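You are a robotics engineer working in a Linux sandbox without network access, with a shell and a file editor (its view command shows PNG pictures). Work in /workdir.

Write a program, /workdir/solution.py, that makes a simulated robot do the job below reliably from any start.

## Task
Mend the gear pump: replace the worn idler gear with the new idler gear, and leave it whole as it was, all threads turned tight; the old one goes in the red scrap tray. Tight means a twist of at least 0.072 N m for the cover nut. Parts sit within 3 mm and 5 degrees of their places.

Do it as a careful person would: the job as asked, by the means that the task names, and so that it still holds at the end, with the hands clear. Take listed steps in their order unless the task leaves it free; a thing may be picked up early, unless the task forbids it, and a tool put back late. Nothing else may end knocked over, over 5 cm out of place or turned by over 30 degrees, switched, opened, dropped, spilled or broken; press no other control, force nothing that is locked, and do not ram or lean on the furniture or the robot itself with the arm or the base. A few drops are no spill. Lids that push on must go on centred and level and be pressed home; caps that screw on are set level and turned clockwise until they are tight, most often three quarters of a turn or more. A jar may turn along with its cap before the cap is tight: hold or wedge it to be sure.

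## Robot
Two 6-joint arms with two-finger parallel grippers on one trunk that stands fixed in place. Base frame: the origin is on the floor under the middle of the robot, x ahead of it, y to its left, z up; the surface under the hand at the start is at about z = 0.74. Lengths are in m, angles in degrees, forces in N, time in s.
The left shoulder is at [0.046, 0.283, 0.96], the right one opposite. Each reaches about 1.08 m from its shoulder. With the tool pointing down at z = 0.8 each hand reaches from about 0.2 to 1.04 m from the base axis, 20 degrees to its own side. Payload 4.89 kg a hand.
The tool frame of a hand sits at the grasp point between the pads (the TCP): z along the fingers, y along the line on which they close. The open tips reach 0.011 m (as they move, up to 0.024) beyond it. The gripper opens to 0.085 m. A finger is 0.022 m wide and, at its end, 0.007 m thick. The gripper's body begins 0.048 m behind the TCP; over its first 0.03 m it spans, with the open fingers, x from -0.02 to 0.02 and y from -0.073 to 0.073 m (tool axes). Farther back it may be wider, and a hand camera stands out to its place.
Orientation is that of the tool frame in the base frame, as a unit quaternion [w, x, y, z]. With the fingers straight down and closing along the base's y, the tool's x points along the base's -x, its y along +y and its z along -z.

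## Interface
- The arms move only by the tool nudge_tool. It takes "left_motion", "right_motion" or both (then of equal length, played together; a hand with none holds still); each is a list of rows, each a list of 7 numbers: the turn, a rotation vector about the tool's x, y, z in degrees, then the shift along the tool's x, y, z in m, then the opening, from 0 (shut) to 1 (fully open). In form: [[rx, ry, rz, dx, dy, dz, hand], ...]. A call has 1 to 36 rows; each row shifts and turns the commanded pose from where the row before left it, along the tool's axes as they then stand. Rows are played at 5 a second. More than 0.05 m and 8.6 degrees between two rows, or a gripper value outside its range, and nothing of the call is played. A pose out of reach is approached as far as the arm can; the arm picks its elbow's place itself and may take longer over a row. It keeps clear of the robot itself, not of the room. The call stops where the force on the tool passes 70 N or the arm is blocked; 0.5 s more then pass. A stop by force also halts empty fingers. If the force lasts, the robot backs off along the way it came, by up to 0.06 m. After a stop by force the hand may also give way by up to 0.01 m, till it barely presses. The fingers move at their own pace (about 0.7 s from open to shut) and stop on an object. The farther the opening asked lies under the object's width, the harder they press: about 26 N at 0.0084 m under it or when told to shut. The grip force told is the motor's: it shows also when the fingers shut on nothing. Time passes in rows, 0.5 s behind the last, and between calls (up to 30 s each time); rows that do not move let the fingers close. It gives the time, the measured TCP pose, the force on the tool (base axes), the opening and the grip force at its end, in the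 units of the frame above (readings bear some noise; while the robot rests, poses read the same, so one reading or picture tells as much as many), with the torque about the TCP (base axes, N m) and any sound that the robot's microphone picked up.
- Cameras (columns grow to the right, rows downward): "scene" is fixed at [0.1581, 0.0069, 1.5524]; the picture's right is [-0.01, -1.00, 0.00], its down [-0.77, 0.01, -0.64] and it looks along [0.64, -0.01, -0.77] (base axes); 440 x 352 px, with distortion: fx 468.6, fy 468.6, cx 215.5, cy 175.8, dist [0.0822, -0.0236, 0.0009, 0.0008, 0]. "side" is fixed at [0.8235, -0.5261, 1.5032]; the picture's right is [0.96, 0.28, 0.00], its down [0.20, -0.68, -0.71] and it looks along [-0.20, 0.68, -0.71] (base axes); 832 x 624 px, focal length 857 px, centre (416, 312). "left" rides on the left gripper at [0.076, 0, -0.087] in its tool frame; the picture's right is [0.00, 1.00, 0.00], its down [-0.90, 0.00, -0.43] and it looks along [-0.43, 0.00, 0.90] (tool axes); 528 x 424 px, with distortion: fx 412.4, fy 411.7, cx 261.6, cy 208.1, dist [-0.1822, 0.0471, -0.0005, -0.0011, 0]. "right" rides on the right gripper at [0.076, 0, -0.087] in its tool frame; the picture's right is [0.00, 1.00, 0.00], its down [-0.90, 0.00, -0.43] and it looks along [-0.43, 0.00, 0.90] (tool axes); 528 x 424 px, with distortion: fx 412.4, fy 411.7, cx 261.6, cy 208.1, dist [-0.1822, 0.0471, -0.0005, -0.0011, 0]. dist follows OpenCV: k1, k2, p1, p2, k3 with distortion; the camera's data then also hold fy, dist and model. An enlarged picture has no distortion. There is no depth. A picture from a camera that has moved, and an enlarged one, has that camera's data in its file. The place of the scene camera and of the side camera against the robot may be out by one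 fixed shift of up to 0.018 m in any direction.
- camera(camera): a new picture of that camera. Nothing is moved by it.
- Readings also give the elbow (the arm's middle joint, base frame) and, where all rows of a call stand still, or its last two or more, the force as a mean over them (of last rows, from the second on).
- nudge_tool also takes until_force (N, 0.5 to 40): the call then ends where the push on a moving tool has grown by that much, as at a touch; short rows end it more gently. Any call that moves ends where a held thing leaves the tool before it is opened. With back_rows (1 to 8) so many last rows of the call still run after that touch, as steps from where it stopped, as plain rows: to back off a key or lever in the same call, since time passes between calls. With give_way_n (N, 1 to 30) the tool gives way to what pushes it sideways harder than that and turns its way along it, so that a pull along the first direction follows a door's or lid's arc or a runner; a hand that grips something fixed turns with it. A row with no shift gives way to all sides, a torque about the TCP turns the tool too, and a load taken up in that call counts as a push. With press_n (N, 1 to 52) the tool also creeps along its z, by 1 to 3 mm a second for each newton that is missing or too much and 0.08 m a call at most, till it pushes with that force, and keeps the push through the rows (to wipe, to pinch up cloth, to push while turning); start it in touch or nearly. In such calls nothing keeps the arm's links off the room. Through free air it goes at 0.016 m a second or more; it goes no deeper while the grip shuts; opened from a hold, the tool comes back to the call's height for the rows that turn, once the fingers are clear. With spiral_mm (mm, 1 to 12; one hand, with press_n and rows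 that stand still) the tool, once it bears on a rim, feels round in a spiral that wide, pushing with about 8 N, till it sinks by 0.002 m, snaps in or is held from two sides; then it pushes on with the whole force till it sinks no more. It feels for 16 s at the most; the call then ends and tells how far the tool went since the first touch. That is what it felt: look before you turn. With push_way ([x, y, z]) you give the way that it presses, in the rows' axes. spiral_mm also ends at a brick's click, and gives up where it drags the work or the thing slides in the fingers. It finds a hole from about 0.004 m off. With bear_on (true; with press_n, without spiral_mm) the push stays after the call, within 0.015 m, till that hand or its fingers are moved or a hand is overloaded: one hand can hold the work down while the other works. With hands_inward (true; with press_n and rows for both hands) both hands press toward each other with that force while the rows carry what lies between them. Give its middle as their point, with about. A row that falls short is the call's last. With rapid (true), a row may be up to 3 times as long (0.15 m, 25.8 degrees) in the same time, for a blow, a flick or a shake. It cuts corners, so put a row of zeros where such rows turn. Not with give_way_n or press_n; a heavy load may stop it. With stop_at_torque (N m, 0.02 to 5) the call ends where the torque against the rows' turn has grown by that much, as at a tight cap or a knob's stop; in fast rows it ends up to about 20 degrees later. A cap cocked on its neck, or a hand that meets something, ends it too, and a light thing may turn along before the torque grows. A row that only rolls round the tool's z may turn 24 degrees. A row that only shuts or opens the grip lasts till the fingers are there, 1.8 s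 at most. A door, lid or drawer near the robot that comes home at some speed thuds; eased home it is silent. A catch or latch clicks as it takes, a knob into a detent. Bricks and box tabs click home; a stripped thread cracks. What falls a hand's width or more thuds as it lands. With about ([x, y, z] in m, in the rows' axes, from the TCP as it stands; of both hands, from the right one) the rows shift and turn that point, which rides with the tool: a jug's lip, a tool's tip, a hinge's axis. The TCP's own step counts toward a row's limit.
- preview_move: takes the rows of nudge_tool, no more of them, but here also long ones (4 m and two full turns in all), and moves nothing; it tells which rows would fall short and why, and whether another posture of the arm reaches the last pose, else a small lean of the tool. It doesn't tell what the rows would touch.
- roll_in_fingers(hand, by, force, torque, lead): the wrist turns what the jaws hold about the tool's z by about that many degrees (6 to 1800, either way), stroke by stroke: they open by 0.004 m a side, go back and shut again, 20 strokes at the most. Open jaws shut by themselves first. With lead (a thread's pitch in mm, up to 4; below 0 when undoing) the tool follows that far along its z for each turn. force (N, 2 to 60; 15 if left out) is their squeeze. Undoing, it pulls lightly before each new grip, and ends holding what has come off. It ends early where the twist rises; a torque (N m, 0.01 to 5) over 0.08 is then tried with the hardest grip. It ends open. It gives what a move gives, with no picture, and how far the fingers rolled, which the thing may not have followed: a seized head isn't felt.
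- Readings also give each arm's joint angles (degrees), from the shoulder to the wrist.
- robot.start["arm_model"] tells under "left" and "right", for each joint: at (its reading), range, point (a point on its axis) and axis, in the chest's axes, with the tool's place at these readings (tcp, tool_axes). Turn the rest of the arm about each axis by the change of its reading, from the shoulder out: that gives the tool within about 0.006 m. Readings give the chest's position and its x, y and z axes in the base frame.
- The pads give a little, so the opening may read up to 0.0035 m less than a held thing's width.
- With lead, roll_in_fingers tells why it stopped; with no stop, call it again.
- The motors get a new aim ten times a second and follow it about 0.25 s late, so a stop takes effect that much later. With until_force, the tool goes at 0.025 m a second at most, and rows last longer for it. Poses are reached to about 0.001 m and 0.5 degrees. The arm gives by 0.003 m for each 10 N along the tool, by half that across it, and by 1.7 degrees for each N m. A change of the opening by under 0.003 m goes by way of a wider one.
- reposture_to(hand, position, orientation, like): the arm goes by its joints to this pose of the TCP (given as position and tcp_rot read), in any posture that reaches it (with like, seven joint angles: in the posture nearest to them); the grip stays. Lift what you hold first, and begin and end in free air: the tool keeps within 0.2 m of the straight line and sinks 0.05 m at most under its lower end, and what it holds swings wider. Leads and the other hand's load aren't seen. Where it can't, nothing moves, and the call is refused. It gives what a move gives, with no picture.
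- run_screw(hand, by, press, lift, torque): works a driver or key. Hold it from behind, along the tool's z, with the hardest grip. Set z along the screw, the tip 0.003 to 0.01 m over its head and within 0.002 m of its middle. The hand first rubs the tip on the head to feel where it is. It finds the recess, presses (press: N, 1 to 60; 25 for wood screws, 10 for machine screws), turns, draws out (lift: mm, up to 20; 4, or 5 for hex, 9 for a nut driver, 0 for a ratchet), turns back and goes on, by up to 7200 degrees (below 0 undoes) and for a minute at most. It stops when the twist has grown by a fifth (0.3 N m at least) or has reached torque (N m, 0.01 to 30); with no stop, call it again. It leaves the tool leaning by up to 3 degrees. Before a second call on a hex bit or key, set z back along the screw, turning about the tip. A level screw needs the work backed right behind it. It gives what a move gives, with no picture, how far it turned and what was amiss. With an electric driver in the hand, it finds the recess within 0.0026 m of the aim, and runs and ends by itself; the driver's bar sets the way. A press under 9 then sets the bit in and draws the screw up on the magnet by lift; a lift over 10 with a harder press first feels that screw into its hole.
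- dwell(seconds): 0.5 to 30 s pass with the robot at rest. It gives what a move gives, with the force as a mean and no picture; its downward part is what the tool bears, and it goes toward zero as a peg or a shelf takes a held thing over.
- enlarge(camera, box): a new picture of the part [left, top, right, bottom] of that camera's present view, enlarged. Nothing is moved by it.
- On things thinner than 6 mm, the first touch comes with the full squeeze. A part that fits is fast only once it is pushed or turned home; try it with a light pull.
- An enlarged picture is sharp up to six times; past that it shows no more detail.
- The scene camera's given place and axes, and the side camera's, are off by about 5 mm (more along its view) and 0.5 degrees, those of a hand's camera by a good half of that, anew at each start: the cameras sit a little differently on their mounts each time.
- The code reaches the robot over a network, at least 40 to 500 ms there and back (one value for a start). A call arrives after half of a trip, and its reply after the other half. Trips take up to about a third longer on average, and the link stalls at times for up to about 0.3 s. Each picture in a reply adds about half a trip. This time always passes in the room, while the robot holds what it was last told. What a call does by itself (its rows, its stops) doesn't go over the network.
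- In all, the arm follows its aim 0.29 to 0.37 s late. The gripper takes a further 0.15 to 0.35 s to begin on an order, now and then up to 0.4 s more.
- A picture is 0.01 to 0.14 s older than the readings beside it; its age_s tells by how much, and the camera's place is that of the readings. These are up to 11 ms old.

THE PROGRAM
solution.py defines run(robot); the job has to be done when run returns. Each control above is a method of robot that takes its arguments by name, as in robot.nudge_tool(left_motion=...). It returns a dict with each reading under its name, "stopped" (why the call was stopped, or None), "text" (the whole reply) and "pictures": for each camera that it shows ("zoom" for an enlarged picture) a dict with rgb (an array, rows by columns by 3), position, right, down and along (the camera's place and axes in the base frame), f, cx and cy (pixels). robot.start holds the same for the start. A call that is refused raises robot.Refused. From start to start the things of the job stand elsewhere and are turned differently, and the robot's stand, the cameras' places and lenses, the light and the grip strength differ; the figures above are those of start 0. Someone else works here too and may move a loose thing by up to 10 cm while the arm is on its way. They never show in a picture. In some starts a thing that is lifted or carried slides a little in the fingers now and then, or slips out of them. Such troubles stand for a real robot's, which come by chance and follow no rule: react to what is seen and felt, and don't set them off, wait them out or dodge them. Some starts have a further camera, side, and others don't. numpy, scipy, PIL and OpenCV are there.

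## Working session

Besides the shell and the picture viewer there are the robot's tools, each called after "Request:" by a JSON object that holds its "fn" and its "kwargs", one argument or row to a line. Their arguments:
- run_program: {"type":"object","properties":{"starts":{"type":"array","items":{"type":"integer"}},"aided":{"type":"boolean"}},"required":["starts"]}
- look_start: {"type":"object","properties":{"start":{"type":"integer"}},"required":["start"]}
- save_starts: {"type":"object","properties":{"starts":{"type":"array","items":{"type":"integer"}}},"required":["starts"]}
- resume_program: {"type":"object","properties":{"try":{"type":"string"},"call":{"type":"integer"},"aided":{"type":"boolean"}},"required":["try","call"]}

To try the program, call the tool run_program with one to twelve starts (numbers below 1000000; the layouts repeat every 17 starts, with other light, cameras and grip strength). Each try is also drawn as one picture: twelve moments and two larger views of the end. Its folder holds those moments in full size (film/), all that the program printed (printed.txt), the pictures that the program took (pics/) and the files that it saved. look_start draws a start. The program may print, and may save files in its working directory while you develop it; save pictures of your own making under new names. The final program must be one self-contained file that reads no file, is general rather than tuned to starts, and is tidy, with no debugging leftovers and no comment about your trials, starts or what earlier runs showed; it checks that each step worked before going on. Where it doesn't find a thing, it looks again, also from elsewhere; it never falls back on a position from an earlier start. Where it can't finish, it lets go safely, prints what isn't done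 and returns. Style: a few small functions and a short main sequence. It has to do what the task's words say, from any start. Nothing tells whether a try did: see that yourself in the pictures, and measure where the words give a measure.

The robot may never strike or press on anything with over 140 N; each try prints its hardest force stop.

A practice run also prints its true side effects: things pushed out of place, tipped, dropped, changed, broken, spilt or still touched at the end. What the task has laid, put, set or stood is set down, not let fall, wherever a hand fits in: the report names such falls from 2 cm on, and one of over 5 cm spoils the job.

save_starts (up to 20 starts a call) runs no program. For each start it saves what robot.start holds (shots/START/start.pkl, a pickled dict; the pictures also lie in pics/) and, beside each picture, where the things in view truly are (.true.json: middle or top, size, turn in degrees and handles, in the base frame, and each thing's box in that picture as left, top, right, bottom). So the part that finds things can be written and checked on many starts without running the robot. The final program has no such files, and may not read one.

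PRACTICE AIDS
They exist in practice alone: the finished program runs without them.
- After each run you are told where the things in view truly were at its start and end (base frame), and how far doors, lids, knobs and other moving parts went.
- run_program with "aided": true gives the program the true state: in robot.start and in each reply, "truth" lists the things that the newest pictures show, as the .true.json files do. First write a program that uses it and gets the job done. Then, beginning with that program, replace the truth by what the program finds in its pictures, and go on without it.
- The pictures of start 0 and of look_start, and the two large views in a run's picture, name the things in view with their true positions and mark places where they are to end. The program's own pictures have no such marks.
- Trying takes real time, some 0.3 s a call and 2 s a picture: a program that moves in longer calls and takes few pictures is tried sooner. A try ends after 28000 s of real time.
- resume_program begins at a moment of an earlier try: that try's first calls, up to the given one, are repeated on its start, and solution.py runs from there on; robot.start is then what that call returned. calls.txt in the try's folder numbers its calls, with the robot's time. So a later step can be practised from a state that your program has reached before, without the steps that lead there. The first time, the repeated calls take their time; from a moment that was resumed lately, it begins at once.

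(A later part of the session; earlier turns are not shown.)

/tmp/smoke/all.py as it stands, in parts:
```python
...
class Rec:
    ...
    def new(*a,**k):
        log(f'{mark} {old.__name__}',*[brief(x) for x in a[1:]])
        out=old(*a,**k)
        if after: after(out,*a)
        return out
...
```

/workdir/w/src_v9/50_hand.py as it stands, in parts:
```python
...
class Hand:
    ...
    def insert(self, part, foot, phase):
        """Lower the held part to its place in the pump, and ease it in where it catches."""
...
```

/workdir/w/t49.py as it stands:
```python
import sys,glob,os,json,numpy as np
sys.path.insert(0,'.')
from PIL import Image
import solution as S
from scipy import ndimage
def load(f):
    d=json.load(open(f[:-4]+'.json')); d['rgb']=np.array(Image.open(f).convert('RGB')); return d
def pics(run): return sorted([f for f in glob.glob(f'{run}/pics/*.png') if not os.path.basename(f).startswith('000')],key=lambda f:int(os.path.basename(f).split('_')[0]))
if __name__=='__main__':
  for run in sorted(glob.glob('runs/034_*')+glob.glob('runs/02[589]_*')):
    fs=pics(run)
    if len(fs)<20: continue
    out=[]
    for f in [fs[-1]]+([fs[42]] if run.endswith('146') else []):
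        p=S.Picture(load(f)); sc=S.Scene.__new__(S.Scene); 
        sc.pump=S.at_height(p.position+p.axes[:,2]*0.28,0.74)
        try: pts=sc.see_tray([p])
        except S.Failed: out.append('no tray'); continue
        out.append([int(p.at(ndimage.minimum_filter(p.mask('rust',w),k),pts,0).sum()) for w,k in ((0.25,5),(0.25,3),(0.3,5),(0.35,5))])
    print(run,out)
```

Request:
{"fn": "run_program", "kwargs": {
  "starts": [148,149,150,151,152,153,154,155,156,157,158,159]
}}

```text
start 148: the program ran to its end; ended at 1210 s after 466 calls; force stops 0; side effects: none; picture: runs/035_start148/film.png
truly, at the start (base frame, m): new idler gear middle [0.812, 0.427, 0.79], turned 23.0 degrees; pump cover middle [0.62, 0.362, 0.827], turned 0.0 degrees; cover nut middle [0.58, 0.332, 0.836], turned 0.0 degrees; cover nut middle [0.58, 0.392, 0.836], turned 0.0 degrees; cover nut middle [0.66, 0.332, 0.836], turned 0.0 degrees; cover nut middle [0.66, 0.392, 0.836], turned 0.0 degrees; scrap top [0.45, 0.382, 0.744], turned 6.0 degrees; leaflet middle [0.724, 0.674, 0.873], turned -3.0 degrees; red scrap tray middle [0.45, 0.382, 0.755], turned 6.0 degrees
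truly, at the end (base frame, m): new idler gear middle [0.636, 0.362, 0.804], turned 54.0 degrees; pump cover middle [0.62, 0.362, 0.827], turned 0.0 degrees; cover nut middle [0.58, 0.332, 0.836], turned -118.0 degrees; cover nut middle [0.58, 0.392, 0.836], turned -173.0 degrees; cover nut middle [0.66, 0.332, 0.836], turned -117.0 degrees; cover nut middle [0.66, 0.392, 0.836], turned -173.0 degrees; worn idler gear middle [0.446, 0.386, 0.77], turned 17.0 degrees; scrap top [0.45, 0.382, 0.744], turned 6.0 degrees; red scrap tray middle [0.45, 0.382, 0.755], turned 6.0 degrees
put_in, the cover: the fingers did not shut on it
nut 4 is tightened with 0.28 N m
nut 3 is tightened with 0.27 N m
nut 2 is tightened with 0.28 N m
nut 1 is tightened with 0.27 N m
The pump is mended.

start 149: the program ran to its end; ended at 1090 s after 459 calls; force stops 0; side effects: none; picture: runs/035_start149/film.png
truly, at the start (base frame, m): new idler gear middle [0.785, 0.492, 0.79], turned -5.0 degrees; pump cover middle [0.62, 0.462, 0.827], turned 0.0 degrees; cover nut middle [0.58, 0.432, 0.836], turned 0.0 degrees; cover nut middle [0.58, 0.492, 0.836], turned 0.0 degrees; cover nut middle [0.66, 0.432, 0.836], turned 0.0 degrees; cover nut middle [0.66, 0.492, 0.836], turned 0.0 degrees; scrap top [0.411, 0.469, 0.744], turned -8.0 degrees; red scrap tray middle [0.411, 0.469, 0.755], turned -8.0 degrees; leaflet middle [0.603, 0.768, 0.873], turned -5.0 degrees
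truly, at the end (base frame, m): new idler gear middle [0.636, 0.462, 0.804], turned 21.0 degrees; pump cover middle [0.62, 0.462, 0.827], turned 0.0 degrees; cover nut middle [0.58, 0.432, 0.836], turned -167.0 degrees; cover nut middle [0.58, 0.492, 0.836], turned -160.0 degrees; cover nut middle [0.66, 0.432, 0.836], turned -168.0 degrees; cover nut middle [0.66, 0.492, 0.836], turned -163.0 degrees; worn idler gear middle [0.411, 0.47, 0.77], turned 18.0 degrees; scrap top [0.411, 0.469, 0.744], turned -8.0 degrees; red scrap tray middle [0.411, 0.469, 0.755], turned -8.0 degrees; leaflet middle [0.603, 0.768, 0.873], turned -5.0 degrees
take_off, the cover: it slipped out of the fingers
nut 4 is tightened with 0.27 N m
nut 3 is tightened with 0.26 N m
nut 2 is tightened with 0.25 N m
nut 1 is tightened with 0.26 N m
The pump is mended.

start 150: the program ran to its end; ended at 1109 s after 461 calls; force stops 0; side effects: none; picture: runs/035_start150/film.png
truly, at the start (base frame, m): new idler gear middle [0.768, 0.472, 0.79], turned -6.0 degrees; pump cover middle [0.62, 0.412, 0.827], turned 0.0 degrees; cover nut middle [0.58, 0.382, 0.836], turned 0.0 degrees; cover nut middle [0.58, 0.442, 0.836], turned 0.0 degrees; cover nut middle [0.66, 0.382, 0.836], turned 0.0 degrees; cover nut middle [0.66, 0.442, 0.836], turned 0.0 degrees; scrap top [0.454, 0.399, 0.744], turned 0.0 degrees; leaflet middle [0.585, 0.664, 0.873], turned -9.0 degrees; red scrap tray middle [0.454, 0.399, 0.755], turned 0.0 degrees
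truly, at the end (base frame, m): new idler gear middle [0.636, 0.412, 0.804], turned -18.0 degrees; pump cover middle [0.62, 0.413, 0.827], turned 0.0 degrees; cover nut middle [0.58, 0.382, 0.836], turned -170.0 degrees; cover nut middle [0.58, 0.442, 0.836], turned -165.0 degrees; cover nut middle [0.66, 0.382, 0.836], turned -112.0 degrees; cover nut middle [0.66, 0.442, 0.836], turned -167.0 degrees; worn idler gear middle [0.453, 0.401, 0.77], turned 18.0 degrees; scrap top [0.454, 0.399, 0.744], turned 0.0 degrees; red scrap tray middle [0.454, 0.399, 0.755], turned 0.0 degrees; leaflet middle [0.585, 0.664, 0.873], turned -9.0 degrees
put_in, the cover: the fingers did not shut on it
nut 4 is tightened with 0.27 N m
nut 3 is tightened with 0.28 N m
nut 2 is tightened with 0.27 N m
nut 1 is tightened with 0.29 N m
The pump is mended.

start 151: the program ran to its end; ended at 953 s after 413 calls; force stops 0; side effects: none; picture: runs/035_start151/film.png
truly, at the start (base frame, m): new idler gear middle [0.763, 0.402, 0.79], turned -17.0 degrees; pump cover middle [0.57, 0.412, 0.827], turned 0.0 degrees; cover nut middle [0.53, 0.382, 0.836], turned 0.0 degrees; cover nut middle [0.53, 0.442, 0.836], turned 0.0 degrees; cover nut middle [0.61, 0.382, 0.836], turned 0.0 degrees; cover nut middle [0.61, 0.442, 0.836], turned 0.0 degrees; scrap top [0.398, 0.412, 0.744], turned -9.0 degrees; leaflet middle [0.591, 0.646, 0.873], turned -3.0 degrees; red scrap tray middle [0.398, 0.412, 0.755], turned -9.0 degrees
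truly, at the end (base frame, m): new idler gear middle [0.586, 0.412, 0.804], turned 17.0 degrees; pump cover middle [0.57, 0.412, 0.827], turned 0.0 degrees; cover nut middle [0.53, 0.382, 0.836], turned -172.0 degrees; cover nut middle [0.53, 0.442, 0.836], turned -165.0 degrees; cover nut middle [0.61, 0.382, 0.836], turned -170.0 degrees; cover nut middle [0.61, 0.442, 0.836], turned -165.0 degrees; worn idler gear middle [0.392, 0.418, 0.77], turned 18.0 degrees; scrap top [0.398, 0.412, 0.744], turned -9.0 degrees; red scrap tray middle [0.398, 0.412, 0.755], turned -9.0 degrees; leaflet middle [0.591, 0.646, 0.873], turned -3.0 degrees
nut 4 is tightened with 0.26 N m
nut 3 is tightened with 0.28 N m
nut 2 is tightened with 0.26 N m
nut 1 is tightened with 0.28 N m
The pump is mended.

start 152: the program ran to its end; ended at 1057 s after 422 calls; force stops 0; side effects: none; picture: runs/035_start152/film.png
truly, at the start (base frame, m): new idler gear middle [0.828, -0.121, 0.79], turned -78.0 degrees; pump cover middle [0.694, -0.041, 0.827], turned -45.0 degrees; cover nut middle [0.645, -0.034, 0.836], turned -45.0 degrees; cover nut middle [0.687, 0.009, 0.836], turned -45.0 degrees; cover nut middle [0.701, -0.09, 0.836], turned -45.0 degrees; cover nut middle [0.744, -0.048, 0.836], turned -45.0 degrees; scrap top [0.554, 0.081, 0.744], turned -28.0 degrees; red scrap tray middle [0.554, 0.081, 0.755], turned -28.0 degrees; gear block middle [0.84, -0.18, 0.758], turned -78.0 degrees
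truly, at the end (base frame, m): new idler gear middle [0.705, -0.052, 0.804], turned -63.0 degrees; pump cover middle [0.694, -0.041, 0.827], turned -45.0 degrees; cover nut middle [0.645, -0.034, 0.836], turned -160.0 degrees; cover nut middle [0.687, 0.009, 0.836], turned -158.0 degrees; cover nut middle [0.701, -0.09, 0.836], turned -165.0 degrees; cover nut middle [0.744, -0.048, 0.836], turned -163.0 degrees; worn idler gear middle [0.557, 0.089, 0.77], turned -27.0 degrees; scrap top [0.554, 0.081, 0.744], turned -28.0 degrees; red scrap tray middle [0.554, 0.081, 0.755], turned -28.0 degrees
nut 4 is tightened with 0.28 N m
nut 3 is tightened with 0.28 N m
nut 2 is tightened with 0.27 N m
nut 1 is tightened with 0.30 N m
The pump is mended.

start 153: the program ran to its end; ended at 995 s after 428 calls; force stops 0; side effects: none; picture: runs/035_start153/film.png
truly, at the start (base frame, m): new idler gear middle [0.834, -0.089, 0.79], turned -29.0 degrees; pump cover middle [0.694, -0.041, 0.827], turned -45.0 degrees; cover nut middle [0.645, -0.034, 0.836], turned -45.0 degrees; cover nut middle [0.687, 0.009, 0.836], turned -45.0 degrees; cover nut middle [0.701, -0.09, 0.836], turned -45.0 degrees; cover nut middle [0.744, -0.048, 0.836], turned -45.0 degrees; scrap top [0.593, 0.113, 0.744], turned -72.0 degrees; red scrap tray middle [0.593, 0.113, 0.755], turned -72.0 degrees; leaflet middle [0.925, 0.156, 0.873], turned -47.0 degrees; gear block middle [0.886, -0.118, 0.758], turned -29.0 degrees
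truly, at the end (base frame, m): new idler gear middle [0.706, -0.052, 0.804], turned -62.0 degrees; pump cover middle [0.695, -0.041, 0.827], turned -45.0 degrees; cover nut middle [0.645, -0.034, 0.836], turned -161.0 degrees; cover nut middle [0.687, 0.009, 0.836], turned 70.0 degrees; cover nut middle [0.701, -0.09, 0.836], turned -166.0 degrees; cover nut middle [0.744, -0.048, 0.836], turned -165.0 degrees; worn idler gear middle [0.593, 0.115, 0.77], turned -27.0 degrees; scrap top [0.593, 0.113, 0.744], turned -72.0 degrees; red scrap tray middle [0.593, 0.113, 0.755], turned -72.0 degrees; leaflet middle [0.925, 0.156, 0.873], turned -47.0 degrees
nut 4 is tightened with 0.28 N m
nut 3 is tightened with 0.30 N m
nut 2 is tightened with 0.30 N m
nut 1 is tightened with 0.29 N m
The pump is mended.

start 154: the program ran to its end; ended at 1072 s after 427 calls; force stops 0; side effects: none; picture: runs/035_start154/film.png
truly, at the start (base frame, m): new idler gear middle [0.837, -0.071, 0.79], turned -43.0 degrees; pump cover middle [0.73, -0.006, 0.827], turned -45.0 degrees; cover nut middle [0.68, 0.001, 0.836], turned -45.0 degrees; cover nut middle [0.723, 0.044, 0.836], turned -45.0 degrees; cover nut middle [0.737, -0.055, 0.836], turned -45.0 degrees; cover nut middle [0.779, -0.013, 0.836], turned -45.0 degrees; scrap top [0.59, 0.103, 0.744], turned -24.0 degrees; red scrap tray middle [0.59, 0.103, 0.755], turned -24.0 degrees
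truly, at the end (base frame, m): new idler gear middle [0.741, -0.017, 0.804], turned -28.0 degrees; pump cover middle [0.729, -0.005, 0.827], turned -45.0 degrees; cover nut middle [0.68, 0.001, 0.836], turned -157.0 degrees; cover nut middle [0.723, 0.044, 0.836], turned 143.0 degrees; cover nut middle [0.737, -0.055, 0.836], turned -164.0 degrees; cover nut middle [0.779, -0.013, 0.836], turned -161.0 degrees; worn idler gear middle [0.589, 0.104, 0.77], turned -27.0 degrees; scrap top [0.59, 0.103, 0.744], turned -24.0 degrees; red scrap tray middle [0.59, 0.103, 0.755], turned -24.0 degrees; gear block middle [0.881, -0.112, 0.758], turned -42.0 degrees; leaflet middle [0.972, 0.121, 0.873], turned -48.0 degrees
nut 4 is tightened with 0.28 N m
nut 3 is tightened with 0.28 N m
nut 2 is tightened with 0.28 N m
nut 1 is tightened with 0.28 N m
The pump is mended.

start 155: the program ran to its end; ended at 991 s after 416 calls; force stops 0; side effects: none; picture: runs/035_start155/film.png
truly, at the start (base frame, m): new idler gear middle [0.643, 0.511, 0.79], turned -10.0 degrees; pump cover middle [0.62, 0.362, 0.827], turned 0.0 degrees; cover nut middle [0.58, 0.332, 0.836], turned 0.0 degrees; cover nut middle [0.58, 0.392, 0.836], turned 0.0 degrees; cover nut middle [0.66, 0.332, 0.836], turned 0.0 degrees; cover nut middle [0.66, 0.392, 0.836], turned 0.0 degrees; scrap top [0.463, 0.351, 0.744], turned -4.0 degrees; leaflet middle [0.655, 0.666, 0.873], turned 4.0 degrees; red scrap tray middle [0.463, 0.351, 0.755], turned -4.0 degrees; gear block middle [0.702, 0.5, 0.758], turned -10.0 degrees
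truly, at the end (base frame, m): new idler gear middle [0.636, 0.362, 0.804], turned -54.0 degrees; pump cover middle [0.62, 0.362, 0.827], turned 0.0 degrees; cover nut middle [0.58, 0.332, 0.836], turned -118.0 degrees; cover nut middle [0.58, 0.392, 0.836], turned -167.0 degrees; cover nut middle [0.66, 0.332, 0.836], turned -118.0 degrees; cover nut middle [0.66, 0.392, 0.836], turned -172.0 degrees; worn idler gear middle [0.458, 0.359, 0.77], turned 18.0 degrees; scrap top [0.463, 0.351, 0.744], turned -4.0 degrees; red scrap tray middle [0.463, 0.351, 0.755], turned -4.0 degrees; gear block middle [0.702, 0.5, 0.758], turned -10.0 degrees; leaflet middle [0.655, 0.666, 0.873], turned 4.0 degrees
nut 4 is tightened with 0.27 N m
nut 3 is tightened with 0.28 N m
nut 2 is tightened with 0.29 N m
nut 1 is tightened with 0.24 N m
The pump is mended.

start 156: the program ran to its end; ended at 1131 s after 454 calls; force stops 0; side effects: none; picture: runs/035_start156/film.png
truly, at the start (base frame, m): new idler gear middle [0.715, 0.524, 0.79], turned -25.0 degrees; pump cover middle [0.57, 0.412, 0.827], turned 0.0 degrees; cover nut middle [0.53, 0.382, 0.836], turned 0.0 degrees; cover nut middle [0.53, 0.442, 0.836], turned 0.0 degrees; cover nut middle [0.61, 0.382, 0.836], turned 0.0 degrees; cover nut middle [0.61, 0.442, 0.836], turned 0.0 degrees; scrap top [0.409, 0.381, 0.744], turned 27.0 degrees; leaflet middle [0.533, 0.681, 0.873], turned 3.0 degrees; red scrap tray middle [0.409, 0.381, 0.755], turned 27.0 degrees
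truly, at the end (base frame, m): new idler gear middle [0.586, 0.412, 0.804], turned -166.0 degrees; pump cover middle [0.57, 0.413, 0.827], turned 0.0 degrees; cover nut middle [0.53, 0.382, 0.836], turned -170.0 degrees; cover nut middle [0.53, 0.442, 0.836], turned -164.0 degrees; cover nut middle [0.61, 0.382, 0.836], turned -171.0 degrees; cover nut middle [0.61, 0.442, 0.836], turned -166.0 degrees; worn idler gear middle [0.403, 0.387, 0.77], turned 18.0 degrees; scrap top [0.409, 0.381, 0.744], turned 27.0 degrees; red scrap tray middle [0.409, 0.381, 0.755], turned 27.0 degrees; leaflet middle [0.533, 0.681, 0.873], turned 3.0 degrees
put_in, the cover: it slipped out of the fingers
nut 4 is tightened with 0.28 N m
nut 3 is tightened with 0.27 N m
nut 2 is tightened with 0.28 N m
nut 1 is tightened with 0.27 N m
The pump is mended.

start 157: the program ran to its end; ended at 1203 s after 481 calls; force stops 0; side effects: none; picture: runs/035_start157/film.png
truly, at the start (base frame, m): new idler gear middle [0.867, -0.125, 0.79], turned -51.0 degrees; pump cover middle [0.694, -0.041, 0.827], turned -45.0 degrees; cover nut middle [0.645, -0.034, 0.836], turned -45.0 degrees; cover nut middle [0.687, 0.008, 0.836], turned -45.0 degrees; cover nut middle [0.701, -0.091, 0.836], turned -45.0 degrees; cover nut middle [0.744, -0.048, 0.836], turned -45.0 degrees; scrap top [0.621, 0.11, 0.744], turned -57.0 degrees; red scrap tray middle [0.621, 0.11, 0.755], turned -57.0 degrees
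truly, at the end (base frame, m): new idler gear middle [0.705, -0.052, 0.804], turned -28.0 degrees; pump cover middle [0.694, -0.041, 0.827], turned -45.0 degrees; cover nut middle [0.645, -0.034, 0.836], turned -162.0 degrees; cover nut middle [0.687, 0.008, 0.836], turned 80.0 degrees; cover nut middle [0.701, -0.091, 0.836], turned -168.0 degrees; cover nut middle [0.744, -0.048, 0.836], turned -166.0 degrees; worn idler gear middle [0.624, 0.118, 0.77], turned -28.0 degrees; scrap top [0.621, 0.11, 0.744], turned -57.0 degrees; red scrap tray middle [0.621, 0.11, 0.755], turned -57.0 degrees; leaflet middle [0.936, 0.131, 0.873], turned -50.0 degrees
screw_on, nut 4: the fingers did not shut on it
nut 4 is tightened with 0.27 N m
nut 3 is tightened with 0.28 N m
nut 2 is tightened with 0.28 N m
nut 1 is tightened with 0.28 N m
The pump is mended.

start 158: the program ran to its end; ended at 1029 s after 426 calls; force stops 0; side effects: none; picture: runs/035_start158/film.png
truly, at the start (base frame, m): new idler gear middle [0.743, 0.468, 0.79], turned 4.0 degrees; pump cover middle [0.57, 0.512, 0.827], turned 0.0 degrees; cover nut middle [0.53, 0.482, 0.836], turned 0.0 degrees; cover nut middle [0.53, 0.542, 0.836], turned 0.0 degrees; cover nut middle [0.61, 0.482, 0.836], turned 0.0 degrees; cover nut middle [0.61, 0.542, 0.836], turned 0.0 degrees; scrap top [0.368, 0.516, 0.744], turned -13.0 degrees; red scrap tray middle [0.368, 0.516, 0.755], turned -13.0 degrees
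truly, at the end (base frame, m): new idler gear middle [0.586, 0.512, 0.804], turned -17.0 degrees; pump cover middle [0.57, 0.513, 0.827], turned 0.0 degrees; cover nut middle [0.53, 0.482, 0.836], turned -159.0 degrees; cover nut middle [0.53, 0.542, 0.836], turned -152.0 degrees; cover nut middle [0.61, 0.482, 0.836], turned -158.0 degrees; cover nut middle [0.61, 0.542, 0.836], turned -155.0 degrees; worn idler gear middle [0.361, 0.522, 0.77], turned 18.0 degrees; scrap top [0.368, 0.516, 0.744], turned -13.0 degrees; red scrap tray middle [0.368, 0.516, 0.755], turned -13.0 degrees; leaflet middle [0.657, 0.746, 0.873], turned 5.0 degrees
nut 4 is tightened with 0.23 N m
nut 3 is tightened with 0.21 N m
nut 2 is tightened with 0.26 N m
nut 1 is tightened with 0.28 N m
The pump is mended.

start 159: the program ran to its end; ended at 1005 s after 421 calls; force stops 0; side effects: none; picture: runs/035_start159/film.png
truly, at the start (base frame, m): new idler gear middle [0.633, -0.266, 0.79], turned -35.0 degrees; pump cover middle [0.624, -0.112, 0.827], turned -45.0 degrees; cover nut middle [0.574, -0.105, 0.836], turned -45.0 degrees; cover nut middle [0.617, -0.062, 0.836], turned -45.0 degrees; cover nut middle [0.631, -0.161, 0.836], turned -45.0 degrees; cover nut middle [0.673, -0.119, 0.836], turned -45.0 degrees; scrap top [0.523, 0.076, 0.744], turned -57.0 degrees; red scrap tray middle [0.523, 0.076, 0.755], turned -57.0 degrees; gear block middle [0.682, -0.3, 0.758], turned -35.0 degrees
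truly, at the end (base frame, m): new idler gear middle [0.635, -0.123, 0.804], turned -62.0 degrees; pump cover middle [0.624, -0.112, 0.827], turned -45.0 degrees; cover nut middle [0.574, -0.105, 0.836], turned -162.0 degrees; cover nut middle [0.617, -0.062, 0.836], turned -161.0 degrees; cover nut middle [0.631, -0.161, 0.836], turned -168.0 degrees; cover nut middle [0.673, -0.119, 0.836], turned -165.0 degrees; worn idler gear middle [0.522, 0.077, 0.77], turned -27.0 degrees; scrap top [0.523, 0.076, 0.744], turned -57.0 degrees; red scrap tray middle [0.523, 0.076, 0.755], turned -57.0 degrees; leaflet middle [0.888, -0.057, 0.873], turned -37.0 degrees
nut 4 is tightened with 0.23 N m
nut 3 is tightened with 0.25 N m
nut 2 is tightened with 0.24 N m
nut 1 is tightened with 0.23 N m
The pump is mended.
```

```bash
cd /workdir && for n in 148 150 157 149 156; do echo $n $(grep camera runs/035_start$n/calls.txt | awk '{printf "%d:%d ", NR-1, $2}'); done; for r in runs/035_*; do echo -n "$(grep -c camera $r/calls.txt) "; done; echo
python - <<'E'
from PIL import Image, ImageDraw
import glob,sys
sys.path.insert(0,'w'); sys.path.insert(0,'.')
from t49 import pics
W,H=330,265
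m=Image.new('RGB',(W*6,H*3))
items=[(r,-2) for r in sorted(glob.glob('runs/035_start*'))]+[('runs/035_start148',16),('runs/035_start148',18),('runs/035_start150',16),('runs/035_start150',18),('runs/035_start157',18),('runs/035_start157',20)]
for k,(r,i) in enumerate(items):
    im=Image.open(pics(r)[i]).convert('RGB').resize((W,H))
    ImageDraw.Draw(im).text((5,5),f'{r[-3:]}:{i}',fill=(255,255,0))
    m.paste(im,(W*(k%6),H*(k//6)))
m.save('w/m.png')
E
```

```text
148 0:7 1:12 2:15 3:20 4:23 5:27 6:31 7:34 8:453 9:457 10:460 11:481 12:497 13:499 14:503 15:506 16:561 17:565 18:587 19:591 20:596 21:604 22:607 23:612 24:616 25:619 26:623 27:626 28:632 29:635 30:685 31:688 32:815 33:818 34:941 35:945 36:1072 37:1075 38:1204 39:1207
150 0:6 1:11 2:14 3:18 4:21 5:24 6:27 7:30 8:420 9:424 10:426 11:447 12:461 13:463 14:467 15:469 16:510 17:513 18:534 19:537 20:542 21:549 22:552 23:556 24:559 25:563 26:566 27:569 28:574 29:577 30:616 31:619 32:743 33:746 34:862 35:865 36:978 37:981 38:1104 39:1106
157 0:5 1:9 2:12 3:16 4:19 5:23 6:26 7:29 8:424 9:427 10:430 11:451 12:469 13:471 14:475 15:478 16:519 17:522 18:561 19:564 20:588 21:591 22:597 23:605 24:608 25:612 26:616 27:619 28:623 29:626 30:631 31:634 32:639 33:650 34:653 35:698 36:702 37:819 38:822 39:946 40:949 41:1074 42:1077 43:1198 44:1200
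149 0:6 1:10 2:13 3:17 4:20 5:23 6:26 7:30 8:405 9:408 10:442 11:446 12:448 13:469 14:483 15:485 16:489 17:491 18:530 19:533 20:567 21:570 22:604 23:606 24:720 25:723 26:840 27:843 28:966 29:969 30:1085 31:1088
156 0:7 1:12 2:15 3:20 4:23 5:27 6:30 7:33 8:439 9:443 10:445 11:470 12:484 13:487 14:490 15:493 16:540 17:543 18:570 19:573 20:613 21:616 22:740 23:743 24:867 25:870 26:996 27:999 28:1126 29:1129
40 32 40 28 28 28 28 28 30 45 28 28 
```

View /workdir/w/m.png

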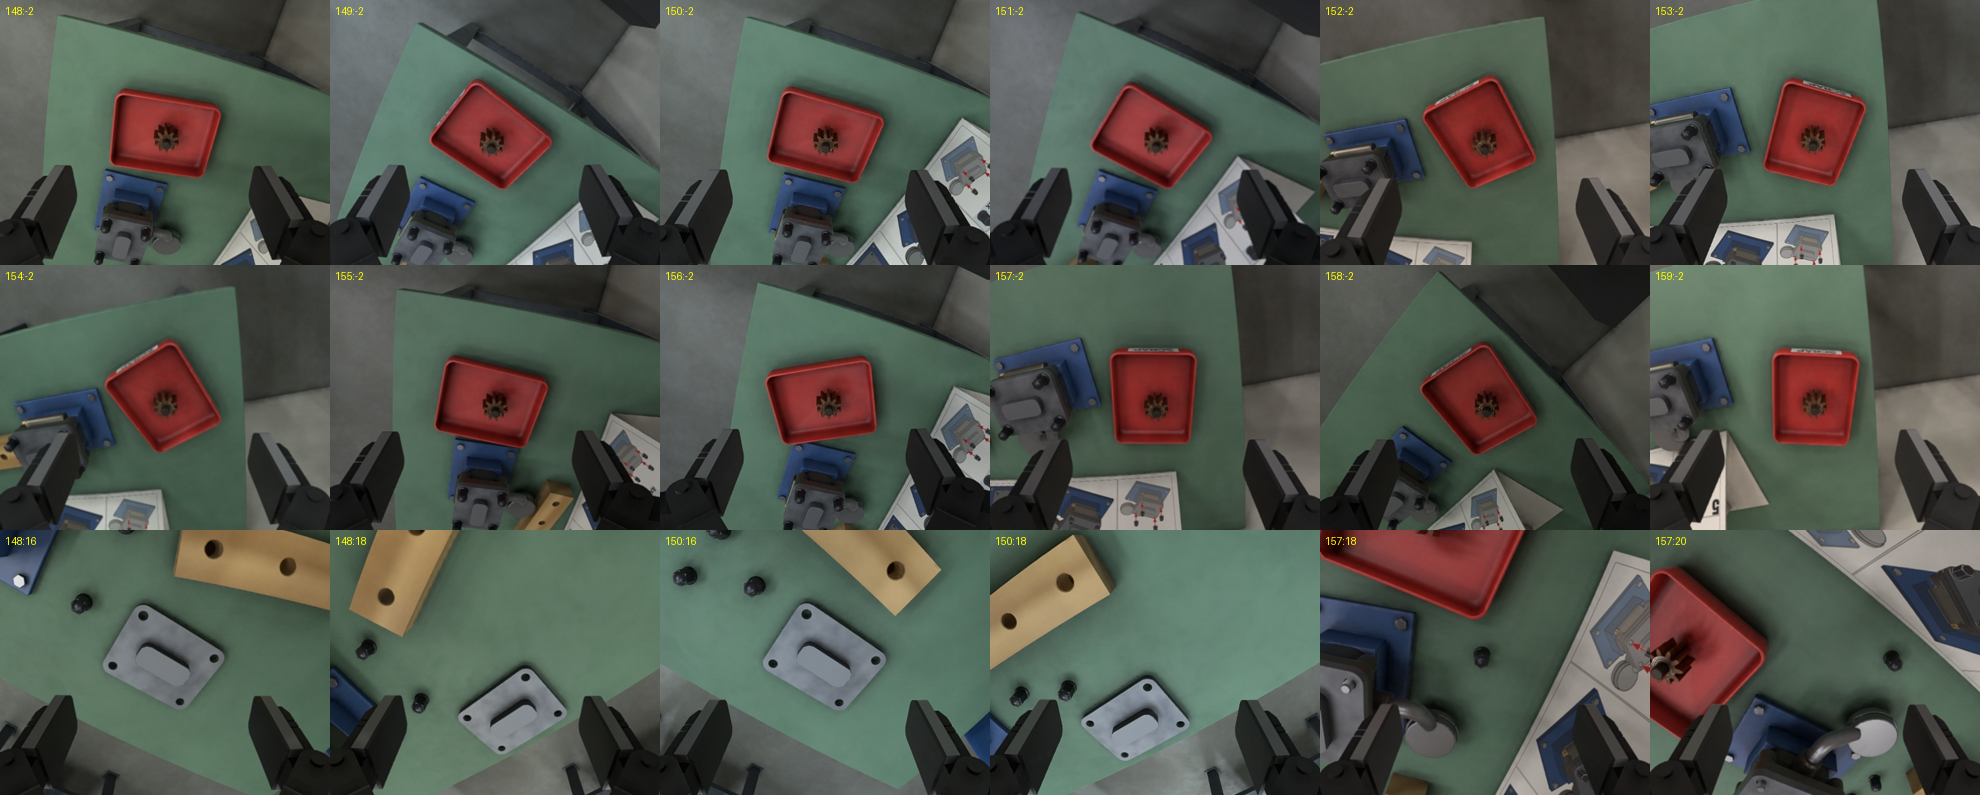

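```bash
cd /workdir && cmp solution.py w/final_v9.py && cmp solution.py runs/035_start159/solution.py && echo "solution.py is the version that was tried" && wc -l solution.py && grep -ho "with [0-9.]* N m" runs/035_*/printed.txt | sort | sed -n '1p;$p'; grep -h "tightened" runs/035_*/printed.txt | wc -l
```

```text
solution.py is the version that was tried
1196 solution.py
with 0.21 N m
with 0.30 N m
48
```

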